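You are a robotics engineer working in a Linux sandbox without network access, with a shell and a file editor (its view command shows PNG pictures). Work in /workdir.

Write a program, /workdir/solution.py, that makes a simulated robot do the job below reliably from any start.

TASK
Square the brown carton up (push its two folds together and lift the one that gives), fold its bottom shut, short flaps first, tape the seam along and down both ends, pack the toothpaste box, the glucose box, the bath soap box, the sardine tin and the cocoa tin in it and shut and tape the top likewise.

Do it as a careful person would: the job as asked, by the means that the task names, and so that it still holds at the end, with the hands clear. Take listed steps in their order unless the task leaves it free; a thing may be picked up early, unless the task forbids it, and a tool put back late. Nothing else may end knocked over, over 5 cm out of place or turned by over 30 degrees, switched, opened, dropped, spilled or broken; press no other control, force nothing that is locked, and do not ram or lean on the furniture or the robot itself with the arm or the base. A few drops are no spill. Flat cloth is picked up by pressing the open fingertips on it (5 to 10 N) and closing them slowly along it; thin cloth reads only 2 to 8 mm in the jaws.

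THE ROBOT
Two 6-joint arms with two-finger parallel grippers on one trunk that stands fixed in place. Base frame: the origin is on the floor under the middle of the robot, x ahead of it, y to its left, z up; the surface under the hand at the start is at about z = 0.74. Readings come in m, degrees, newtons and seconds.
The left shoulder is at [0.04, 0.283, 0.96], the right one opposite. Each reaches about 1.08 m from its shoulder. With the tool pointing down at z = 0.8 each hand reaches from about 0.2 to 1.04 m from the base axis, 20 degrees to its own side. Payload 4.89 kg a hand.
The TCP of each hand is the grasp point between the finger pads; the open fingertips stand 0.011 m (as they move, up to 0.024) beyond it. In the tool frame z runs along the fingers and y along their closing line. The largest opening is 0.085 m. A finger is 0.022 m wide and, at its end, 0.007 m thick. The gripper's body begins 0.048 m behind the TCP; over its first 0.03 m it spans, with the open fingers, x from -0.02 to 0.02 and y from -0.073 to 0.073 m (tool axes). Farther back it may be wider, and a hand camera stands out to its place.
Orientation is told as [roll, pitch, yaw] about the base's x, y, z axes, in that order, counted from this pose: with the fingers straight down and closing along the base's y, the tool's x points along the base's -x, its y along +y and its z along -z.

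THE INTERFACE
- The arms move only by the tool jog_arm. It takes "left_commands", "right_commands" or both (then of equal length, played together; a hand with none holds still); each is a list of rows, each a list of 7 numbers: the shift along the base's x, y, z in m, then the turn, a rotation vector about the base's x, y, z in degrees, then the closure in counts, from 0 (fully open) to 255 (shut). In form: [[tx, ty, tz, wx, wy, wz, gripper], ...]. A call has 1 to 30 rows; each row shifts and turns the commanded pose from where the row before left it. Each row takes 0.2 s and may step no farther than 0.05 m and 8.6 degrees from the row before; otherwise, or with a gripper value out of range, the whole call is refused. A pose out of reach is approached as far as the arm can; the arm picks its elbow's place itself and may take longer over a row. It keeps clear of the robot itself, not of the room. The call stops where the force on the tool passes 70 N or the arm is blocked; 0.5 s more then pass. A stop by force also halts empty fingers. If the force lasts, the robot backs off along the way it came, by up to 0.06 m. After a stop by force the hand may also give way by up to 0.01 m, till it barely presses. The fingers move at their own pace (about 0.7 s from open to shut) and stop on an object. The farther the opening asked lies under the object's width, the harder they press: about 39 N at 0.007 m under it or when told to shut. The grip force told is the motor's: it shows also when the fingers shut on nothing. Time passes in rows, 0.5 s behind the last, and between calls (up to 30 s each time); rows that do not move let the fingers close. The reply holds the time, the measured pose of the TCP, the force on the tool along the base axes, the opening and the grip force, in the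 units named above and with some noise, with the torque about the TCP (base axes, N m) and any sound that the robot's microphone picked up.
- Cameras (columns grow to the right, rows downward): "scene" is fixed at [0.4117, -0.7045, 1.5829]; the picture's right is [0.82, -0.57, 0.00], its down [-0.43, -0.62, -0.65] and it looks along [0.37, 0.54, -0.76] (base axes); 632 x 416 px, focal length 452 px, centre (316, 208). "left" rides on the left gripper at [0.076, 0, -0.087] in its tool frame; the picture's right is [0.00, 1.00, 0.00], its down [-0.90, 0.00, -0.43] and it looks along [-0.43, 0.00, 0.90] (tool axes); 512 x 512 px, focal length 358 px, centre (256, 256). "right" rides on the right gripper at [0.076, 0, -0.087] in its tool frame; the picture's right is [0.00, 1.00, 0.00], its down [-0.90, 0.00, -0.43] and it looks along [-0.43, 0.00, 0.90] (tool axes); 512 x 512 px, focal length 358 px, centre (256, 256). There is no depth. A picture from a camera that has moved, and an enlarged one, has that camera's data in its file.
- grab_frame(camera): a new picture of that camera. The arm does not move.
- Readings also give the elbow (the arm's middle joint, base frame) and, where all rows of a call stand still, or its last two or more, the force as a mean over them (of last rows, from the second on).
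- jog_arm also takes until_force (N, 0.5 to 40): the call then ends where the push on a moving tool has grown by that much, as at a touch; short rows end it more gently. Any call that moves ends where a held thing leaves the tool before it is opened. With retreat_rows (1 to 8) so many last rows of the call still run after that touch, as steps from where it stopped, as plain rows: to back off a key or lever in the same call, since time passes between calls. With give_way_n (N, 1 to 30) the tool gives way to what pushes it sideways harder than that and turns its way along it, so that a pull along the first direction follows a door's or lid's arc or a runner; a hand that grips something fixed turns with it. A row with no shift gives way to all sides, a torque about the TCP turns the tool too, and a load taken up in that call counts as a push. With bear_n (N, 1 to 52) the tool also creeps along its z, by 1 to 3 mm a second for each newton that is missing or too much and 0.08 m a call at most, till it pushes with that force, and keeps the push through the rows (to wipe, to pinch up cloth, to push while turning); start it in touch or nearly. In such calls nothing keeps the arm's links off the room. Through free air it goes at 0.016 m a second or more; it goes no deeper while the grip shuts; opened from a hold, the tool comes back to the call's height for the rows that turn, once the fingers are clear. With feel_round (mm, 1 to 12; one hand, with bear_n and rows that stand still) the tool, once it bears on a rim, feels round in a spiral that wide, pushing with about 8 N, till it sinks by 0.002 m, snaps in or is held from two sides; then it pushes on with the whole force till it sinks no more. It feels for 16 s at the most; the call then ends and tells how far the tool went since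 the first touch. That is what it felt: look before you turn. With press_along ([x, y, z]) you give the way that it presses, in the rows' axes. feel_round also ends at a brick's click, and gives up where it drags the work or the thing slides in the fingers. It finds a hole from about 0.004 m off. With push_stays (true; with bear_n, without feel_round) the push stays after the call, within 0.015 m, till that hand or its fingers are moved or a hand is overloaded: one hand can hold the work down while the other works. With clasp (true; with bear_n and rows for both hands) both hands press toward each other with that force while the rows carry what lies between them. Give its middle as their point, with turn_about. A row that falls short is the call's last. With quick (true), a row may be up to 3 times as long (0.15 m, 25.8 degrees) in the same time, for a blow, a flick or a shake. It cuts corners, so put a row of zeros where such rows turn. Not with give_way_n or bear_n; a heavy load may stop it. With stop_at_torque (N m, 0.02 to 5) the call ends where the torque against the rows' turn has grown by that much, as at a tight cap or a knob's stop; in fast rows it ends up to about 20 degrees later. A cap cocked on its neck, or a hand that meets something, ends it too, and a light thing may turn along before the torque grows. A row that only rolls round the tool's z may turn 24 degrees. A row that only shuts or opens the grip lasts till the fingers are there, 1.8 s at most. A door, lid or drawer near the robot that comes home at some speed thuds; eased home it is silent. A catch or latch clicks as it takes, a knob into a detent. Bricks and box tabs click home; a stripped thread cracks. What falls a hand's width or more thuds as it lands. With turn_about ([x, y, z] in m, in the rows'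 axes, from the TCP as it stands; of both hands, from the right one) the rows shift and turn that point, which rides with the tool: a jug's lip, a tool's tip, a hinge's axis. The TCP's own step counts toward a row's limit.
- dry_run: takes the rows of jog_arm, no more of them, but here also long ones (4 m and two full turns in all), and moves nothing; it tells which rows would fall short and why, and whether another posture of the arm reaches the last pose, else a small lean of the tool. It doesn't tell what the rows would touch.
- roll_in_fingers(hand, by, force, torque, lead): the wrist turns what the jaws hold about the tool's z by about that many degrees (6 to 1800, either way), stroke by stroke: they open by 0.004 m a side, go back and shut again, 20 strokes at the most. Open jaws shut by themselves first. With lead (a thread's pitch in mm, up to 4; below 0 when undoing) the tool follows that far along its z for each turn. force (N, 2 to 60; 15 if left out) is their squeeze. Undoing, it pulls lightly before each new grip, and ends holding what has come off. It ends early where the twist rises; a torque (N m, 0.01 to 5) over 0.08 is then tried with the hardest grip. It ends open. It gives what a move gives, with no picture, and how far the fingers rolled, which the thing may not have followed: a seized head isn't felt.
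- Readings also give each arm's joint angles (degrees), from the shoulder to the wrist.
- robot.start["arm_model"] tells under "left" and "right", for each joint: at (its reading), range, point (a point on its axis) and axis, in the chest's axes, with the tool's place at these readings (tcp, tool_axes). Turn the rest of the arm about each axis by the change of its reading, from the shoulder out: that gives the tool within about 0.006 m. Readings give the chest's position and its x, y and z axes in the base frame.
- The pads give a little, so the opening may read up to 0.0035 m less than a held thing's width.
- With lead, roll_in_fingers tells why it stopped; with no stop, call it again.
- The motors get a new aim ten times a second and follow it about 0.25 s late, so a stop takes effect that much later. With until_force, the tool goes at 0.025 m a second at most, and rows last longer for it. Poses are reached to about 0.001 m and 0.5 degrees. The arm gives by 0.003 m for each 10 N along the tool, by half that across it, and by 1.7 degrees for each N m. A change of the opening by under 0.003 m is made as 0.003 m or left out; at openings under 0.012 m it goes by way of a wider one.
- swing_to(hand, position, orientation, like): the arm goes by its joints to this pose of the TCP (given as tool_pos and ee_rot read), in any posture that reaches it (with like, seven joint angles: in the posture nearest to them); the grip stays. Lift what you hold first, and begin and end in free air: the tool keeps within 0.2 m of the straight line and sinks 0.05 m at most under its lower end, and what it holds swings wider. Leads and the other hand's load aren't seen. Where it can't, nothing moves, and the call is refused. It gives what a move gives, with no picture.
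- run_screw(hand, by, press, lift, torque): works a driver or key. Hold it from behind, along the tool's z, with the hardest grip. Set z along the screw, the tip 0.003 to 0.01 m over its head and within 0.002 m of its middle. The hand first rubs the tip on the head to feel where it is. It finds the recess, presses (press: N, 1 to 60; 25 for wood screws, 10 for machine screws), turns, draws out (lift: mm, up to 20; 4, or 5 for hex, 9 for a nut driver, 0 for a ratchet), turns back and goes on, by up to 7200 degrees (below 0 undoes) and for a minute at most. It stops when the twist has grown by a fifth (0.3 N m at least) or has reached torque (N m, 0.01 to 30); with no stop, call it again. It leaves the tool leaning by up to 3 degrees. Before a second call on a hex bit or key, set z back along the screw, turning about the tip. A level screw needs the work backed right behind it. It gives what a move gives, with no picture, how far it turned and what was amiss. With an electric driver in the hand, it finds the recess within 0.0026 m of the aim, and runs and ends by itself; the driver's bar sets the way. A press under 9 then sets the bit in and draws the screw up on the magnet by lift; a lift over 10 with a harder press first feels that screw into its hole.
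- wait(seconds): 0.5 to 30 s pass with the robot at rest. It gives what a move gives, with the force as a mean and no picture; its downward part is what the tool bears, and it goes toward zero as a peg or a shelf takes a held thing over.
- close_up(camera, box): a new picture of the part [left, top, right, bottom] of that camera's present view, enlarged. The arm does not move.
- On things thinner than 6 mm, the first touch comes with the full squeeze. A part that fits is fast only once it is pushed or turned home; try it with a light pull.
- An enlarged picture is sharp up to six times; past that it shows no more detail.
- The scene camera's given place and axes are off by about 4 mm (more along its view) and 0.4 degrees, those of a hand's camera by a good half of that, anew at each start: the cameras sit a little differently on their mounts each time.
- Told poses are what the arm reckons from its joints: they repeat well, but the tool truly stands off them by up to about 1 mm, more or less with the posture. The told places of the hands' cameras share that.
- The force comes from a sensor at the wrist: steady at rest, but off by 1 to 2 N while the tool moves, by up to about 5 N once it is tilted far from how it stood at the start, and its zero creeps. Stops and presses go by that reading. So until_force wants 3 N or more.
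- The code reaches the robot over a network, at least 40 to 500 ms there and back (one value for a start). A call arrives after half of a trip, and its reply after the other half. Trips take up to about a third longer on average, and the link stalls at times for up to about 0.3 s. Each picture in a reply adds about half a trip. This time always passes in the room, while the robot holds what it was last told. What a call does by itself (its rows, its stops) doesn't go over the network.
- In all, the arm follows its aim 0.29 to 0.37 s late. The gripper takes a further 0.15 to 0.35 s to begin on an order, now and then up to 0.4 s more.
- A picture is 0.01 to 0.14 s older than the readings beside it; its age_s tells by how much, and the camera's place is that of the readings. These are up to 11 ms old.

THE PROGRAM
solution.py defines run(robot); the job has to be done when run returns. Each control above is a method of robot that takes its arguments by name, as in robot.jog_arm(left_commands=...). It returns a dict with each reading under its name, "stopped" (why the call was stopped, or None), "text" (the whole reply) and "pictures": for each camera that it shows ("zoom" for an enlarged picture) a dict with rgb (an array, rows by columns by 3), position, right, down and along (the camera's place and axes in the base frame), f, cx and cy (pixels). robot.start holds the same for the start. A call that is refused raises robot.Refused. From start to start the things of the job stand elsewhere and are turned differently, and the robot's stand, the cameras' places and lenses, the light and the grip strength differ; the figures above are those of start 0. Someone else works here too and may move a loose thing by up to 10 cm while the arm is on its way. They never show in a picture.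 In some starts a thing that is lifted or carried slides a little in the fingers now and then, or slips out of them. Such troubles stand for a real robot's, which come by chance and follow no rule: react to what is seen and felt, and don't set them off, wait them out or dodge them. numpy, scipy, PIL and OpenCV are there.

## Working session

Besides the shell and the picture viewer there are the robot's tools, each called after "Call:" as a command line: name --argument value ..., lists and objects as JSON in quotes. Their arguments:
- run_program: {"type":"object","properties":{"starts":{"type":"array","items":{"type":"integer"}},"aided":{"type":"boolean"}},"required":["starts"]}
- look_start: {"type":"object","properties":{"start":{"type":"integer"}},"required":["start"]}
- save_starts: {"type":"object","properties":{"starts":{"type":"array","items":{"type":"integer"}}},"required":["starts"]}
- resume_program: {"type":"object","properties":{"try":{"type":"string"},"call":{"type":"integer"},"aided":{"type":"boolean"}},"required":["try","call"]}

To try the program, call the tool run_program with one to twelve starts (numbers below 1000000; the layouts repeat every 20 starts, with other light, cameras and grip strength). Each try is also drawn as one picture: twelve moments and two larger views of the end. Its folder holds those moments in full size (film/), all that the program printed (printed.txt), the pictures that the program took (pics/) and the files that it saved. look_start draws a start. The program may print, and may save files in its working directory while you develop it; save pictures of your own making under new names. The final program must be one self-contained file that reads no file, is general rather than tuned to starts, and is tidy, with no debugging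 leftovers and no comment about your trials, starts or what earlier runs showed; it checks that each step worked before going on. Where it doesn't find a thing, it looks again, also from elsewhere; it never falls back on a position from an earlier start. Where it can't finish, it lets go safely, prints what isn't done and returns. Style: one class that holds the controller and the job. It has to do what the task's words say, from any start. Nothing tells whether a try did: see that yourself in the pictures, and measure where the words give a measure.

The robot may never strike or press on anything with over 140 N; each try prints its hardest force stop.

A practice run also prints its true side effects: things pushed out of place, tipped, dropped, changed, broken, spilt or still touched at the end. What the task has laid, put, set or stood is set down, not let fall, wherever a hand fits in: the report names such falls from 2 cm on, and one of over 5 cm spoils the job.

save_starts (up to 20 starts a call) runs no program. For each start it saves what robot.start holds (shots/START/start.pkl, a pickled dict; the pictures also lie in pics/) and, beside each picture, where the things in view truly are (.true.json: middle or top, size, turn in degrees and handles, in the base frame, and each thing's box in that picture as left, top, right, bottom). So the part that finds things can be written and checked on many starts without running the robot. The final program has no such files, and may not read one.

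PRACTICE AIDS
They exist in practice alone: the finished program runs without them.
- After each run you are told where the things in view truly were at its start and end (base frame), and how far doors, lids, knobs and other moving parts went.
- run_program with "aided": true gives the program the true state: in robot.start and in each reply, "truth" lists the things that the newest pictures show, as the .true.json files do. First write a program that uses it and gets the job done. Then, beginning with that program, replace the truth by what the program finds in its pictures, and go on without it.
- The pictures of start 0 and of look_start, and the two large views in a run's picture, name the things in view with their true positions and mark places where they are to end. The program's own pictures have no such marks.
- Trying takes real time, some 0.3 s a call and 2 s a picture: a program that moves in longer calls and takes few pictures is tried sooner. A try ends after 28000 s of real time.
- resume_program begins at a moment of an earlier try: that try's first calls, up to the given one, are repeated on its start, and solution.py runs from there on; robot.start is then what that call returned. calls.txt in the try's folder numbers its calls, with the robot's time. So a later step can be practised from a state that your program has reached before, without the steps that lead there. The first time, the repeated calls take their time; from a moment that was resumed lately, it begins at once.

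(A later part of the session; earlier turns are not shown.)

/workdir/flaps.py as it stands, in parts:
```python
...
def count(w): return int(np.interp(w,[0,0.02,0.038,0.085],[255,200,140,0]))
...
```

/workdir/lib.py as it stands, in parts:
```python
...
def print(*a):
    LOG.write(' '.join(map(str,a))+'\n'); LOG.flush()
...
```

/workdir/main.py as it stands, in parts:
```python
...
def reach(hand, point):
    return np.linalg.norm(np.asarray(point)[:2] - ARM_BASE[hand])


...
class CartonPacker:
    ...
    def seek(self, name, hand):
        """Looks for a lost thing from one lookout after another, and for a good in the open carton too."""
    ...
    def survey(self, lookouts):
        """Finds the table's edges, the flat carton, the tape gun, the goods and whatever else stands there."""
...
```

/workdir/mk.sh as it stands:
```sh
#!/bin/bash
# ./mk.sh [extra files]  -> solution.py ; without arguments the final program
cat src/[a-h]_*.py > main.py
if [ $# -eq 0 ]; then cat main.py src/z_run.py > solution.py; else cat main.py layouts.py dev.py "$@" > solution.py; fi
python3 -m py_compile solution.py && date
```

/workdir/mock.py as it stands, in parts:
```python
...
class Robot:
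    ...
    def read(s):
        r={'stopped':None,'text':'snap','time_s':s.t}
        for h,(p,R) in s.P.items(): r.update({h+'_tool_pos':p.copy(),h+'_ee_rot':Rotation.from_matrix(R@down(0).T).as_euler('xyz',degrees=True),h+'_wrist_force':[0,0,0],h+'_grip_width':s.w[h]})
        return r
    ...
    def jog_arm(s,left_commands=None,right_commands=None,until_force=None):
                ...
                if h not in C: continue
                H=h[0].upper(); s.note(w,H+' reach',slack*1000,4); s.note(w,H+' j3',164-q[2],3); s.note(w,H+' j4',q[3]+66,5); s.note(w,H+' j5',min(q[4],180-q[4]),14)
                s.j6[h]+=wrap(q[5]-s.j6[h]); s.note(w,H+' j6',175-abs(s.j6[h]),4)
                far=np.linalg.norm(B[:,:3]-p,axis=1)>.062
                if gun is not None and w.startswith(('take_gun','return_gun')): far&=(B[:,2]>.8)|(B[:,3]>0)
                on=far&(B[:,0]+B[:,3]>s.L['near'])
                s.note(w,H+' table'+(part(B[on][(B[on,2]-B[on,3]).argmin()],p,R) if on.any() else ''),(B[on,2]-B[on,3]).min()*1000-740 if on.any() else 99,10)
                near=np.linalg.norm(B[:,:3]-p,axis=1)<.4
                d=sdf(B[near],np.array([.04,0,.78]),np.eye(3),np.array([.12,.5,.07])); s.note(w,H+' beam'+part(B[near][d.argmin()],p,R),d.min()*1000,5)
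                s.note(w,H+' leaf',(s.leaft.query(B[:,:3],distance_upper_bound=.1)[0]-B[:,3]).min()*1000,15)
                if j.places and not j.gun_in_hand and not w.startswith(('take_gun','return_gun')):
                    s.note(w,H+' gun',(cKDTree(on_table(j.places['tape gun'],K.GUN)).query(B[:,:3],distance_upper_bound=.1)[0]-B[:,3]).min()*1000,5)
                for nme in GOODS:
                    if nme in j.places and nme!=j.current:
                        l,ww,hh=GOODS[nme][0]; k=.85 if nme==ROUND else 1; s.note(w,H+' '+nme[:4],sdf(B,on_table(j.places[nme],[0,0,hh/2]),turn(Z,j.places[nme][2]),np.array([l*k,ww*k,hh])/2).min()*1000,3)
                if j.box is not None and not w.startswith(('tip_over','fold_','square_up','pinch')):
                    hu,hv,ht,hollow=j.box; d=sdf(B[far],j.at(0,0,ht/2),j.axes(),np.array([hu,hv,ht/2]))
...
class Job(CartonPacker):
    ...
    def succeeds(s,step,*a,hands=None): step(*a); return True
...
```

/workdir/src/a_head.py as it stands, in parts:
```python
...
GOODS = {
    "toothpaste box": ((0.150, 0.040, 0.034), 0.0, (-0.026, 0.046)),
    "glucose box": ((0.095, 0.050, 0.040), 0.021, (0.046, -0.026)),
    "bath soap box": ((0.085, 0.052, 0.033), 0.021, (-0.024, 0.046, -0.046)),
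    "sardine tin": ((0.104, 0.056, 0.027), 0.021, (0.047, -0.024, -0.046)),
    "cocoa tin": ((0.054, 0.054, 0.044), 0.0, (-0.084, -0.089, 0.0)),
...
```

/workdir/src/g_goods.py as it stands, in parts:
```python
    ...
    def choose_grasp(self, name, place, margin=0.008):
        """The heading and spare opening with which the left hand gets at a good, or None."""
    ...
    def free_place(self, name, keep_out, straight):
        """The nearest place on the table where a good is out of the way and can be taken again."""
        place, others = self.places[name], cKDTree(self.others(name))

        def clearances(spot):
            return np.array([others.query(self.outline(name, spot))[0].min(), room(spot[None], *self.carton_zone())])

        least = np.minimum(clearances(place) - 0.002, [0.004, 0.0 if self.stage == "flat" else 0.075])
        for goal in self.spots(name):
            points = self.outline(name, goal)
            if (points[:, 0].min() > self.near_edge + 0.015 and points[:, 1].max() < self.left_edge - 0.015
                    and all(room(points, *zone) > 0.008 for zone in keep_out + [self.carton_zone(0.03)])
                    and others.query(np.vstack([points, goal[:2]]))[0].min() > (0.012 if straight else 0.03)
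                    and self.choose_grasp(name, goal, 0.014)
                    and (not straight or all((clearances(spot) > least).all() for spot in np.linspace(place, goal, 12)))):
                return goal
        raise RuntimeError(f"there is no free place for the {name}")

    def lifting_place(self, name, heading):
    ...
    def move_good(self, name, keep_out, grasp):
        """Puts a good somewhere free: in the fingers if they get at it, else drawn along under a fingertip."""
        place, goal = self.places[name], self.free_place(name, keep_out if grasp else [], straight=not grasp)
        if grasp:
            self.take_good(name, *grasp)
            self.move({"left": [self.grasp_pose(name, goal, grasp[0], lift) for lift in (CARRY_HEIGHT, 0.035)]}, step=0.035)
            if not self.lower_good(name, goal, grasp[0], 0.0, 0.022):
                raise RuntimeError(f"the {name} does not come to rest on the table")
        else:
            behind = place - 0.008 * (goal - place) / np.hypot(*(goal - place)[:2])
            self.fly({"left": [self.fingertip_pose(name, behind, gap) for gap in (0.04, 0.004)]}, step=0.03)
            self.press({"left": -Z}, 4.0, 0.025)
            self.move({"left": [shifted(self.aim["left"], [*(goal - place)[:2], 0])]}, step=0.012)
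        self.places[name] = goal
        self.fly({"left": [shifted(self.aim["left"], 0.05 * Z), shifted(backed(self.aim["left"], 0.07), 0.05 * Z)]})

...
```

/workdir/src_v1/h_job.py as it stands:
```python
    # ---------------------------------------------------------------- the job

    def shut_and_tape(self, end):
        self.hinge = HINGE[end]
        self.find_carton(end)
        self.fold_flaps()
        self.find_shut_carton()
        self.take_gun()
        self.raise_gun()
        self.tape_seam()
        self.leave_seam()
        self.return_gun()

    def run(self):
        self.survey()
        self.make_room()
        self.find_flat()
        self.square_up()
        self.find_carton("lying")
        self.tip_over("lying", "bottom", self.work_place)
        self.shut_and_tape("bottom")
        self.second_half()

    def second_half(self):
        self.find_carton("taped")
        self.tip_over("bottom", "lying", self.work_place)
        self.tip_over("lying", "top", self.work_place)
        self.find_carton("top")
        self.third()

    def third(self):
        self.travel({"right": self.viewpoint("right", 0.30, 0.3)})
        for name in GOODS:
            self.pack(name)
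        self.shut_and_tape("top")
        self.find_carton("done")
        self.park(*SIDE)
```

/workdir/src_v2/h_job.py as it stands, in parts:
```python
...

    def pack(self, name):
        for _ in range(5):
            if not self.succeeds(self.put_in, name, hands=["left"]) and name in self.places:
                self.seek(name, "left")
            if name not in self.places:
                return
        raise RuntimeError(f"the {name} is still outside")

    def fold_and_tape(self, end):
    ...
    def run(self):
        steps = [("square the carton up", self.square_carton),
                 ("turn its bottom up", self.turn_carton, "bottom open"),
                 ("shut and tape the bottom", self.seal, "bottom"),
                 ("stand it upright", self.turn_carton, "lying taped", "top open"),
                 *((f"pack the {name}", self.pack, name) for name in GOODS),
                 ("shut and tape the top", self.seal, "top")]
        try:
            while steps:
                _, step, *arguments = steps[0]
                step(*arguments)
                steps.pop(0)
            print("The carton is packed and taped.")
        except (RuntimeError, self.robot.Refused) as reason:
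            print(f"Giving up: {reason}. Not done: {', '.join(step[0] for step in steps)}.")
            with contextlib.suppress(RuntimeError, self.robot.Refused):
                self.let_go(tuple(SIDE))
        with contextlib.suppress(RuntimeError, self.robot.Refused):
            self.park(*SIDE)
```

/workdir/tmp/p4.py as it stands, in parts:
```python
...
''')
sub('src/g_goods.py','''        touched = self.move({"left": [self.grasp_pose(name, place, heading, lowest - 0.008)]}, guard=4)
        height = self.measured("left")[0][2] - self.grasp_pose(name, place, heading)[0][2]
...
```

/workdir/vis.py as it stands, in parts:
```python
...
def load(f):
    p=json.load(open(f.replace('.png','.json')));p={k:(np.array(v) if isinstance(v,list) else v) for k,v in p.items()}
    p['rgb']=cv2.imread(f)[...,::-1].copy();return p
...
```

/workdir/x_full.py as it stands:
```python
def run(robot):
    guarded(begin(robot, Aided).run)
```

```bash
cd /workdir; sed -i 's/np.array(\[.12,.5,.07\])/np.array([.10,.5,.05])/' mock.py; python3 - <<'E'
import pickle,numpy as np
np.set_printoptions(precision=3,suppress=True)
S=pickle.load(open('tmp/survey.pkl','rb'))
import main as M
for k in range(20):
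    L=S[k]
    print(k,'near %.2f left %.2f'%(L['near'],L['left']),L['carton'],{n[:4]:(round(M.reach('left',p),2)) for n,p in L['places'].items()})
L=S[15]; print(L['places'])
E
./mk.sh; time OMP_NUM_THREADS=1 python3 mock.py
```

```text
0 near 0.51 left 0.40 [ 0.792 -0.286 -4.288] {'tape': np.float64(1.31), 'sard': np.float64(0.96), 'gluc': np.float64(0.62), 'coco': np.float64(0.72), 'bath': np.float64(0.81), 'toot': np.float64(0.6)}
1 near 0.46 left 0.45 [  0.681  -0.227 -23.842] {'tape': np.float64(1.23), 'sard': np.float64(0.7), 'gluc': np.float64(0.89), 'coco': np.float64(0.64), 'bath': np.float64(0.54), 'toot': np.float64(0.77)}
2 near 0.36 left 0.30 [ 0.522 -0.345 -6.818] {'tape': np.float64(1.28), 'sard': np.float64(0.54), 'gluc': np.float64(0.81), 'coco': np.float64(0.71), 'bath': np.float64(0.66), 'toot': np.float64(0.7)}
3 near 0.36 left 0.35 [ 0.647 -0.3    4.002] {'tape': np.float64(1.15), 'sard': np.float64(0.55), 'gluc': np.float64(0.72), 'coco': np.float64(0.84), 'bath': np.float64(0.63), 'toot': np.float64(0.69)}
4 near 0.36 left 0.45 [ 0.599 -0.19   5.981] {'tape': np.float64(1.12), 'sard': np.float64(0.58), 'gluc': np.float64(0.65), 'coco': np.float64(0.48), 'bath': np.float64(0.53), 'toot': np.float64(0.74)}
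5 near 0.46 left 0.45 [ 0.598 -0.167 -5.679] {'tape': np.float64(1.18), 'sard': np.float64(0.59), 'gluc': np.float64(0.55), 'coco': np.float64(0.83), 'bath': np.float64(0.7), 'toot': np.float64(0.83)}
6 near 0.46 left 0.45 [  0.658  -0.105 -27.896] {'tape': np.float64(1.16), 'sard': np.float64(0.64), 'gluc': np.float64(0.79), 'coco': np.float64(0.53), 'bath': np.float64(0.62), 'toot': np.float64(0.92)}
7 near 0.41 left 0.30 [ 0.607 -0.354 -0.84 ] {'tape': np.float64(1.26), 'sard': np.float64(0.68), 'gluc': np.float64(0.68), 'coco': np.float64(0.54), 'bath': np.float64(0.89), 'toot': np.float64(0.82)}
8 near 0.51 left 0.41 [ 0.797 -0.243 13.368] {'tape': np.float64(1.18), 'sard': np.float64(0.74), 'gluc': np.float64(0.64), 'coco': np.float64(0.79), 'bath': np.float64(0.72), 'toot': np.float64(0.88)}
9 near 0.46 left 0.45 [ 0.579 -0.201  8.961] {'tape': np.float64(1.14), 'sard': np.float64(0.84), 'gluc': np.float64(0.78), 'coco': np.float64(0.68), 'bath': np.float64(0.64), 'toot': np.float64(0.51)}
10 near 0.37 left 0.40 [ 0.537 -0.246 -3.478] {'tape': np.float64(1.16), 'sard': np.float64(0.76), 'gluc': np.float64(0.48), 'coco': np.float64(0.52), 'bath': np.float64(0.58), 'toot': np.float64(0.67)}
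11 near 0.51 left 0.40 [ 0.709 -0.252  0.224] {'tape': np.float64(1.22), 'sard': np.float64(0.57), 'gluc': np.float64(0.83), 'coco': np.float64(0.69), 'bath': np.float64(0.69), 'toot': np.float64(0.83)}
12 near 0.46 left 0.40 [ 0.607 -0.261  9.35 ] {'tape': np.float64(1.16), 'sard': np.float64(0.67), 'gluc': np.float64(0.8), 'coco': np.float64(0.56), 'bath': np.float64(0.69), 'toot': np.float64(0.82)}
13 near 0.42 left 0.50 [  0.605  -0.189 -23.259] {'tape': np.float64(1.08), 'sard': np.float64(0.6), 'gluc': np.float64(0.71), 'coco': np.float64(0.57), 'bath': np.float64(0.58), 'toot': np.float64(0.53)}
14 near 0.41 left 0.40 [  0.564  -0.247 -12.734] {'tape': np.float64(1.25), 'sard': np.float64(0.63), 'gluc': np.float64(0.71), 'coco': np.float64(0.52), 'bath': np.float64(0.59), 'toot': np.float64(0.85)}
15 near 0.46 left 0.30 [  0.652  -0.369 -16.933] {'tape': np.float64(1.28), 'sard': np.float64(0.61), 'gluc': np.float64(0.78), 'coco': np.float64(0.67), 'bath': np.float64(0.69), 'toot': np.float64(0.95)}
16 near 0.36 left 0.50 [ 0.515 -0.173  1.512] {'tape': np.float64(1.09), 'sard': np.float64(0.57), 'gluc': np.float64(0.61), 'coco': np.float64(0.52), 'bath': np.float64(0.42), 'toot': np.float64(0.74)}
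17 near 0.36 left 0.39 [ 0.582 -0.172  0.235] {'tape': np.float64(1.11), 'sard': np.float64(0.63), 'gluc': np.float64(0.54), 'coco': np.float64(0.52), 'bath': np.float64(0.44), 'toot': np.float64(0.78)}
18 near 0.46 left 0.30 [  0.77   -0.293 -12.458] {'tape': np.float64(1.26), 'sard': np.float64(0.62), 'gluc': np.float64(0.81), 'coco': np.float64(0.74), 'bath': np.float64(0.74), 'toot': np.float64(0.93)}
19 near 0.36 left 0.45 [  0.612  -0.24  -10.721] {'tape': np.float64(1.17), 'sard': np.float64(0.59), 'gluc': np.float64(0.73), 'coco': np.float64(0.54), 'bath': np.float64(0.53), 'toot': np.float64(0.7)}
{'tape gun': array([ 0.672, -0.703,  9.715]), 'sardine tin': array([ 0.529,  0.024, 78.722]), 'glucose box': array([ 0.715, -0.012, -2.462]), 'cocoa tin': array([ 0.504, -0.088, 68.669]), 'bath soap box': array([  0.681,   0.127, -34.692]), 'toothpaste box': array([   0.88 ,   -0.061, -133.146])}
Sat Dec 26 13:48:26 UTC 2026
0 t=616 calls=269 edge 0.51 work [ 0.645 -0.15 ] bath[0.03 0.04] coco[0.145 0.23 ] flat[-0.04   0.04   4.288] sard-drag[-0.106  0.075] lifts 8 23 3 6 0
1 t=584 calls=252 edge 0.46 work [ 0.59 -0.2 ] flat[-0.02 -0.02  0.  ] gluc-drag[-0.044  0.026] lifts 3 11 18 0 7
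2 t=596 calls=265 edge 0.36 work [ 0.56 -0.23] coco[-0.005  0.083] bath[0.037 0.208] gluc[0.032 0.045] lifts 2 4 3 18 3
3 t=584 calls=262 edge 0.36 work [ 0.575 -0.21 ] gluc[0.048 0.077] bath[-0.07   0.043] flat[-0.04  0.04  0.  ] lifts 0 2 23 4 4
4 t=556 calls=244 edge 0.36 work [ 0.575 -0.21 ] flat[-0.02  0.    0.  ] lifts 0 0 9 0 8
5 t=548 calls=238 edge 0.46 work [ 0.595 -0.2  ]  lifts 2 10 0 7 3
6 t=564 calls=244 edge 0.46 work [ 0.595 -0.2  ] toot-drag[-0.081  0.024] lifts 4 0 3 6 14
7 t=578 calls=252 edge 0.41 work [ 0.575 -0.21 ] gluc[-0.     0.097] bath-drag[-0.046  0.034] lifts 4 3 6 4 13
8 t=584 calls=258 edge 0.51 work [ 0.64 -0.15] bath[-0.091  0.241] flat[-0.04  0.02  0.  ] toot-drag[-0.021  0.117] lifts 4 2 9 8 0
9 t=541 calls=238 edge 0.46 work [ 0.595 -0.2  ]  lifts 13 3 7 5 5
10 t=545 calls=238 edge 0.37 work [ 0.575 -0.21 ]  lifts 5 8 7 0 14
11 t=579 calls=256 edge 0.51 work [ 0.64 -0.15] gluc[0.022 0.268] coco[0.173 0.03 ] lifts 7 14 0 13 4
12 t=556 calls=243 edge 0.46 work [ 0.595 -0.21 ] toot-drag[-0.008  0.012] lifts 0 0 5 3 12
13 t=551 calls=239 edge 0.42 work [ 0.575 -0.21 ]  lifts 6 0 5 5 14
14 t=542 calls=238 edge 0.41 work [ 0.56 -0.23]  lifts 5 3 5 2 16
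15 t=317 calls=150 edge 0.46 work [ 0.595 -0.2  ] sard[-0.009  0.036] gluc[0.045 0.012] coco[0.116 0.148] flat[-0.02   0.02   8.466] lifts
16 t=551 calls=238 edge 0.36 work [ 0.575 -0.21 ]  lifts 2 0 23 1 7
17 t=565 calls=244 edge 0.36 work [ 0.575 -0.21 ] flat[ 0.   -0.04  0.  ] lifts 0 8 10 0 11
18 t=602 calls=263 edge 0.46 work [ 0.595 -0.2  ] coco[0.007 0.266] gluc-drag[0.029 0.035] flat[-0.04   0.02  12.458] toot-drag[-0.044  0.146] lifts 11 4 3 16 11
The carton is packed and taped.
The carton is packed and taped.
The carton is packed and taped.
The carton is packed and taped.
The carton is packed and taped.
The carton is packed and taped.
The carton is packed and taped.
Giving up: there is no free place for the toothpaste box. Not done: pack the toothpaste box, pack the glucose box, pack the bath soap box, pack the sardine tin, pack the cocoa tin, shut and tape the top.
The carton is packed and taped.
The carton is packed and taped.
The carton is packed and taped.
The carton is packed and taped.
The carton is packed and taped.
The carton is packed and taped.
The carton is packed and taped.
The carton is packed and taped.
The carton is packed and taped.
The carton is packed and taped.
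The carton is packed and taped.
The carton is packed and taped.
19 t=545 calls=239 edge 0.36 work [ 0.575 -0.21 ]  lifts 2 0 20 0 13
flat square_up:648 R gun 2 3@8 4@3
flat swing:672 L coco 1 2@16
top open take_good:1077 L coco 1 2@10
real	1m25.277s
user	2m41.916s
sys	0m0.076s
```

View /workdir/shots/15/pics/000_scene.png

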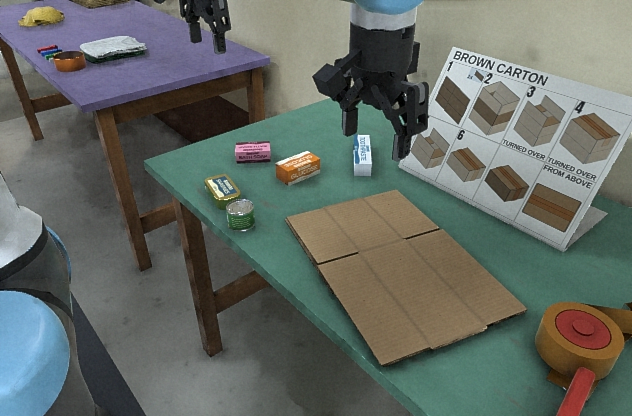

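```bash
cd /workdir; cat sub.py; python3 - <<'E'
import re
def sub(f,a,b):
    s=open(f).read(); assert s.count(a)==1,(f,a,s.count(a)); open(f,'w').write(s.replace(a,b))
g='src/g_goods.py'; h='src/h_job.py'
sub(g,'''"""The nearest place on the table where a good is out of the way and can be taken again."""''','''"""The nearest place on the table where a good is out of the way and can be taken again, or None."""''')
sub(g,'''                return goal
        raise RuntimeError(f"there is no free place for the {name}")
''','''                return goal
        return None
''')
sub(g,'''straight=not grasp)
        if grasp:
''','''straight=not grasp)
        if goal is None:
            raise RuntimeError(f"there is no free place for the {name}")
        if grasp:
''')
sub(h,'''    def pack(self, name):
        for _ in range(5):
            if not self.succeeds(self.put_in, name, hands=["left"]) and name in self.places:
                self.seek(name, "left")
            if name not in self.places:
                return
        raise RuntimeError(f"the {name} is still outside")
''','''    def pack(self):
        """Packs the goods in their order; one that the others hem in waits till they are gone."""
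        def at_hand(name):
            return self.choose_grasp(name, self.places[name]) or self.free_place(name, [], straight=True) is not None

        for _ in range(3 * len(GOODS)):
            outside = [name for name in GOODS if name in self.places]
            if not outside:
                return
            name = next(filter(at_hand, outside), outside[0])
            if not self.succeeds(self.put_in, name, hands=["left"]) and name in self.places:
                self.seek(name, "left")
        raise RuntimeError(f"still outside are the {', the '.join(outside)}")
''')
sub(h,'''                 *((f"pack the {name}", self.pack, name) for name in GOODS),
''','''                 ("pack the goods", self.pack),
''')
E
./mk.sh; OMP_NUM_THREADS=1 python3 mock.py 15 18 0 | grep -v "^The carton"
```

```text
def sub(f,a,b):
    t=open(f).read(); assert t.count(a)==1,(f,a,t.count(a)); open(f,'w').write(t.replace(a,b))
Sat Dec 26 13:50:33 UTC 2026
15 t=619 calls=276 edge 0.46 work [ 0.595 -0.2  ] sard[-0.009  0.036] gluc[0.045 0.012] coco[0.116 0.148] flat[-0.02   0.02   8.466] toot-drag[-0.1    0.061] lifts 2 8 5 22 6
18 t=602 calls=263 edge 0.46 work [ 0.595 -0.2  ] coco[0.007 0.266] gluc-drag[0.029 0.035] flat[-0.04   0.02  12.458] toot-drag[-0.044  0.146] lifts 11 4 3 16 11
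0 t=616 calls=269 edge 0.51 work [ 0.645 -0.15 ] bath[0.03 0.04] coco[0.145 0.23 ] flat[-0.04   0.04   4.288] sard-drag[-0.106  0.075] lifts 8 23 3 6 0
```

```bash
cd /workdir; python3 - <<'E'
from sub import sub
h='src/h_job.py'
sub(h,'''        for _ in range(3 * len(GOODS)):
            outside = [name for name in GOODS if name in self.places]
            if not outside:
                return
            name = next(filter(at_hand, outside), outside[0])
            if not self.succeeds(self.put_in, name, hands=["left"]) and name in self.places:
                self.seek(name, "left")
''','''        outside = list(GOODS)
        for _ in range(3 * len(GOODS)):
            name = next(filter(at_hand, outside), outside[0])
            if not self.succeeds(self.put_in, name, hands=["left"]) and name in self.places:
                self.seek(name, "left")
            outside = [name for name in GOODS if name in self.places]
            if not outside:
                return
''')
E
./mk.sh x_full.py
```

```text
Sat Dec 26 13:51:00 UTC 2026
```

Call:
run_program --starts '[44,45,48,49]' --aided true

```text
start 44: the program ran to its end; ended at 668 s after 337 calls; force stops 0; side effects: none; picture: runs/027_start44/film.png
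truly, at the start (base frame, m): brown carton middle [0.591, -0.106, 0.742], turned -84.0 degrees; toothpaste box middle [0.76, 0.178, 0.757], turned 24.0 degrees; brown carton inside top [0.547, -0.11, 0.828], turned -84.0 degrees; glucose box middle [0.616, 0.089, 0.76], turned -85.0 degrees; bath soap box middle [0.471, 0.086, 0.756], turned -92.0 degrees; sardine tin middle [0.599, 0.212, 0.753], turned 177.0 degrees; cocoa tin middle [0.474, 0.183, 0.762], turned 74.0 degrees; brown carton back wall middle [0.609, -0.275, 0.752], turned to 178.0 degrees (shut 90.0, open 0.0); brown carton back top flap middle [0.702, -0.265, 0.752], turned to 0.0 degrees (shut 90.0, open 0.0); brown carton back bottom flap middle [0.516, -0.284, 0.752], turned to 0.0 degrees (shut 90.0, open 0.0); carton leaflet middle [0.87, -0.188, 0.873], turned -87.0 degrees; brown carton left wall middle [0.588, -0.071, 0.749], turned to 2.0 degrees (shut 90.0, open 0.0); brown carton front top flap middle [0.685, -0.096, 0.742], turned to 0.0 degrees (shut 90.0, open 0.0); brown carton left top flap middle [0.677, -0.061, 0.749], turned to 0.0 degrees (shut 90.0, open 0.0); brown carton front bottom flap middle [0.498, -0.115, 0.742], turned to 0.0 degrees (shut 90.0, open 0.0); brown carton left bottom flap middle [0.498, -0.08, 0.749], turned to 0.0 degrees (shut 90.0, open 0.0)
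truly, at the end (base frame, m): brown carton middle [0.657, -0.186, 0.792], turned -69.0 degrees; red tape gun middle [0.603, -0.561, 0.769], turned 33.0 degrees; brown carton right wall middle [0.619, -0.331, 0.792], turned to 89.6 degrees (shut 90.0, open 0.0)
truly, parts that move: brown carton back wall turns from 90 (shut) to 0 (open) degrees: 178 at the start, 45 to 178 on the way, 90.4 at the end; brown carton back top flap turns from 90 (shut) to 0 (open) degrees: 0 at the start, -0.4 to 90.3 on the way, 90.1 at the end; brown carton back bottom flap turns from 90 (shut) to 0 (open) degrees: 0 at the start, 0 to 90.3 on the way, 90 at the end; brown carton left wall turns from 90 (shut) to 0 (open) degrees: 2 at the start, 2 to 135 on the way, 89.6 at the end; brown carton front top flap turns from 90 (shut) to 0 (open) degrees: 0 at the start, 0 to 90.3 on the way, 90.2 at the end; brown carton left top flap turns from 90 (shut) to 0 (open) degrees: 0 at the start, 0 to 92.5 on the way, 89.9 at the end; brown carton front bottom flap turns from 90 (shut) to 0 (open) degrees: 0 at the start, -0.5 to 90.3 on the way, 90 at the end; brown carton left bottom flap turns from 90 (shut) to 0 (open) degrees: 0 at the start, 0 to 93.1 on the way, 89.7 at the end
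The carton is packed and taped.

start 45: the program ran to its end; ended at 642 s after 337 calls; force stops 0; side effects: none; picture: runs/027_start45/film.png
truly, at the start (base frame, m): brown carton middle [0.605, -0.083, 0.742], turned -96.0 degrees; toothpaste box middle [0.817, 0.091, 0.757], turned -117.0 degrees; brown carton inside top [0.56, -0.079, 0.828], turned -96.0 degrees; glucose box middle [0.559, 0.184, 0.76], turned 179.0 degrees; bath soap box middle [0.685, 0.106, 0.756], turned 135.0 degrees; sardine tin middle [0.642, 0.306, 0.753], turned 87.0 degrees; cocoa tin middle [0.87, 0.223, 0.762], turned -102.0 degrees; brown carton back bottom flap middle [0.495, -0.243, 0.752], turned to 0.0 degrees (shut 90.0, open 0.0); brown carton back wall middle [0.588, -0.252, 0.752], turned to 178.0 degrees (shut 90.0, open 0.0); brown carton right bottom flap middle [0.495, -0.278, 0.745], turned to -0.0 degrees (shut 90.0, open 0.0); brown carton front bottom flap middle [0.511, -0.074, 0.742], turned to 0.0 degrees (shut 90.0, open 0.0); brown carton right wall middle [0.585, -0.288, 0.745], turned to 2.0 degrees (shut 90.0, open 0.0); brown carton left bottom flap middle [0.519, -0.039, 0.749], turned to 0.0 degrees (shut 90.0, open 0.0); brown carton left wall middle [0.608, -0.048, 0.749], turned to 2.0 degrees (shut 90.0, open 0.0); brown carton back top flap middle [0.681, -0.262, 0.752], turned to 0.0 degrees (shut 90.0, open 0.0); brown carton right top flap middle [0.674, -0.296, 0.745], turned to -0.0 degrees (shut 90.0, open 0.0)
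truly, at the end (base frame, m): brown carton middle [0.668, -0.176, 0.792], turned -70.0 degrees; red tape gun middle [0.736, -0.548, 0.769], turned 10.0 degrees; brown carton right top flap middle [0.613, -0.28, 0.839], turned to 89.9 degrees (shut 90.0, open 0.0)
truly, parts that move: brown carton back bottom flap turns from 90 (shut) to 0 (open) degrees: 0 at the start, 0 to 90.3 on the way, 90 at the end; brown carton back wall turns from 90 (shut) to 0 (open) degrees: 178 at the start, 45 to 178 on the way, 90.4 at the end; brown carton right bottom flap turns from 90 (shut) to 0 (open) degrees: -0 at the start, -0 to 94.1 on the way, 89.7 at the end; brown carton front bottom flap turns from 90 (shut) to 0 (open) degrees: 0 at the start, 0 to 90.3 on the way, 90 at the end; brown carton right wall turns from 90 (shut) to 0 (open) degrees: 2 at the start, 2 to 135 on the way, 89.6 at the end; brown carton left bottom flap turns from 90 (shut) to 0 (open) degrees: 0 at the start, 0 to 95.4 on the way, 89.7 at the end; brown carton left wall turns from 90 (shut) to 0 (open) degrees: 2 at the start, 2 to 135 on the way, 89.6 at the end; brown carton back top flap turns from 90 (shut) to 0 (open) degrees: 0 at the start, -1.1 to 90.3 on the way, 90.1 at the end
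Mishap: stopped in row 17 (right hand): the held thing left the tool; the commanded pose is now the measured one
The carton is packed and taped.

start 48: the program ran to its end; ended at 847 s after 411 calls; force stops 0; side effects: none; picture: runs/027_start48/film.png
truly, at the start (base frame, m): brown carton middle [0.779, -0.161, 0.742], turned -77.0 degrees; toothpaste box middle [0.887, 0.098, 0.757], turned 68.0 degrees; brown carton inside top [0.735, -0.171, 0.828], turned -77.0 degrees; glucose box middle [0.657, 0.17, 0.76], turned -101.0 degrees; bath soap box middle [0.677, 0.035, 0.756], turned 152.0 degrees; sardine tin middle [0.781, 0.222, 0.753], turned 75.0 degrees; cocoa tin middle [0.792, 0.116, 0.762], turned -1.0 degrees; brown carton left bottom flap middle [0.683, -0.147, 0.749], turned to 0.0 degrees (shut 90.0, open 0.0); brown carton front bottom flap middle [0.687, -0.182, 0.742], turned to 0.0 degrees (shut 90.0, open 0.0); brown carton back bottom flap middle [0.725, -0.348, 0.752], turned to 0.0 degrees (shut 90.0, open 0.0); brown carton left wall middle [0.771, -0.127, 0.749], turned to 2.0 degrees (shut 90.0, open 0.0); brown carton back wall middle [0.817, -0.327, 0.752], turned to 178.0 degrees (shut 90.0, open 0.0)
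truly, at the end (base frame, m): brown carton middle [0.719, -0.123, 0.792], turned -69.0 degrees; red tape gun middle [0.729, -0.544, 0.769], turned 26.0 degrees
truly, parts that move: brown carton left bottom flap turns from 90 (shut) to 0 (open) degrees: 0 at the start, 0 to 94.1 on the way, 89.7 at the end; brown carton front bottom flap turns from 90 (shut) to 0 (open) degrees: 0 at the start, 0 to 90.3 on the way, 90 at the end; brown carton back bottom flap turns from 90 (shut) to 0 (open) degrees: 0 at the start, 0 to 90.3 on the way, 90 at the end; brown carton left wall turns from 90 (shut) to 0 (open) degrees: 2 at the start, 2 to 135 on the way, 89.6 at the end; brown carton back wall turns from 90 (shut) to 0 (open) degrees: 178 at the start, 45 to 178 on the way, 90.4 at the end; brown carton left top flap turns from 90 (shut) to 0 (open) degrees: 0 at the start, 0 to 93.2 on the way, 89.9 at the end; brown carton front top flap turns from 90 (shut) to 0 (open) degrees: 0 at the start, 0 to 90.3 on the way, 90.2 at the end; brown carton back top flap turns from 90 (shut) to 0 (open) degrees: 0 at the start, -1.9 to 90.3 on the way, 90.1 at the end
Mishap: a hand met something beside the folds
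Mishap: a hand met something beside the folds
The carton is packed and taped.

start 49: the program ran to its end; ended at 718 s after 325 calls; force stops 0; side effects: none; picture: runs/027_start49/film.png
truly, at the start (base frame, m): toothpaste box middle [0.529, 0.235, 0.757], turned -52.0 degrees; brown carton inside top [0.522, -0.126, 0.828], turned -81.0 degrees; glucose box middle [0.731, 0.033, 0.76], turned 16.0 degrees; bath soap box middle [0.596, 0.069, 0.756], turned -11.0 degrees; sardine tin middle [0.865, 0.173, 0.753], turned -117.0 degrees; cocoa tin middle [0.727, 0.286, 0.762], turned -174.0 degrees; brown carton back bottom flap middle [0.501, -0.301, 0.752], turned to 0.0 degrees (shut 90.0, open 0.0); brown carton back wall middle [0.593, -0.286, 0.752], turned to 178.0 degrees (shut 90.0, open 0.0); brown carton right bottom flap middle [0.51, -0.335, 0.745], turned to -0.0 degrees (shut 90.0, open 0.0); brown carton front bottom flap middle [0.473, -0.134, 0.742], turned to 0.0 degrees (shut 90.0, open 0.0); brown carton right wall middle [0.599, -0.321, 0.745], turned to 2.0 degrees (shut 90.0, open 0.0); brown carton left bottom flap middle [0.471, -0.098, 0.749], turned to 0.0 degrees (shut 90.0, open 0.0); brown carton left wall middle [0.56, -0.084, 0.749], turned to 2.0 degrees (shut 90.0, open 0.0); brown carton back top flap middle [0.686, -0.271, 0.752], turned to 0.0 degrees (shut 90.0, open 0.0); brown carton right top flap middle [0.688, -0.306, 0.745], turned to -0.0 degrees (shut 90.0, open 0.0); brown carton front top flap middle [0.659, -0.103, 0.742], turned to 0.0 degrees (shut 90.0, open 0.0)
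truly, at the end (base frame, m): brown carton middle [0.675, -0.174, 0.792], turned -70.0 degrees; red tape gun middle [0.693, -0.533, 0.769], turned 23.0 degrees
truly, parts that move: brown carton back bottom flap turns from 90 (shut) to 0 (open) degrees: 0 at the start, -0.3 to 90.3 on the way, 90 at the end; brown carton back wall turns from 90 (shut) to 0 (open) degrees: 178 at the start, 45 to 178 on the way, 90.1 at the end; brown carton right bottom flap turns from 90 (shut) to 0 (open) degrees: -0 at the start, -0 to 93.7 on the way, 89.7 at the end; brown carton front bottom flap turns from 90 (shut) to 0 (open) degrees: 0 at the start, -0.2 to 90.3 on the way, 90 at the end; brown carton right wall turns from 90 (shut) to 0 (open) degrees: 2 at the start, 2 to 135 on the way, 89.9 at the end; brown carton left bottom flap turns from 90 (shut) to 0 (open) degrees: 0 at the start, 0 to 95 on the way, 89.7 at the end; brown carton left wall turns from 90 (shut) to 0 (open) degrees: 2 at the start, 2 to 135 on the way, 89.9 at the end; brown carton back top flap turns from 90 (shut) to 0 (open) degrees: 0 at the start, -0.6 to 90.3 on the way, 90.1 at the end
The carton is packed and taped.
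```

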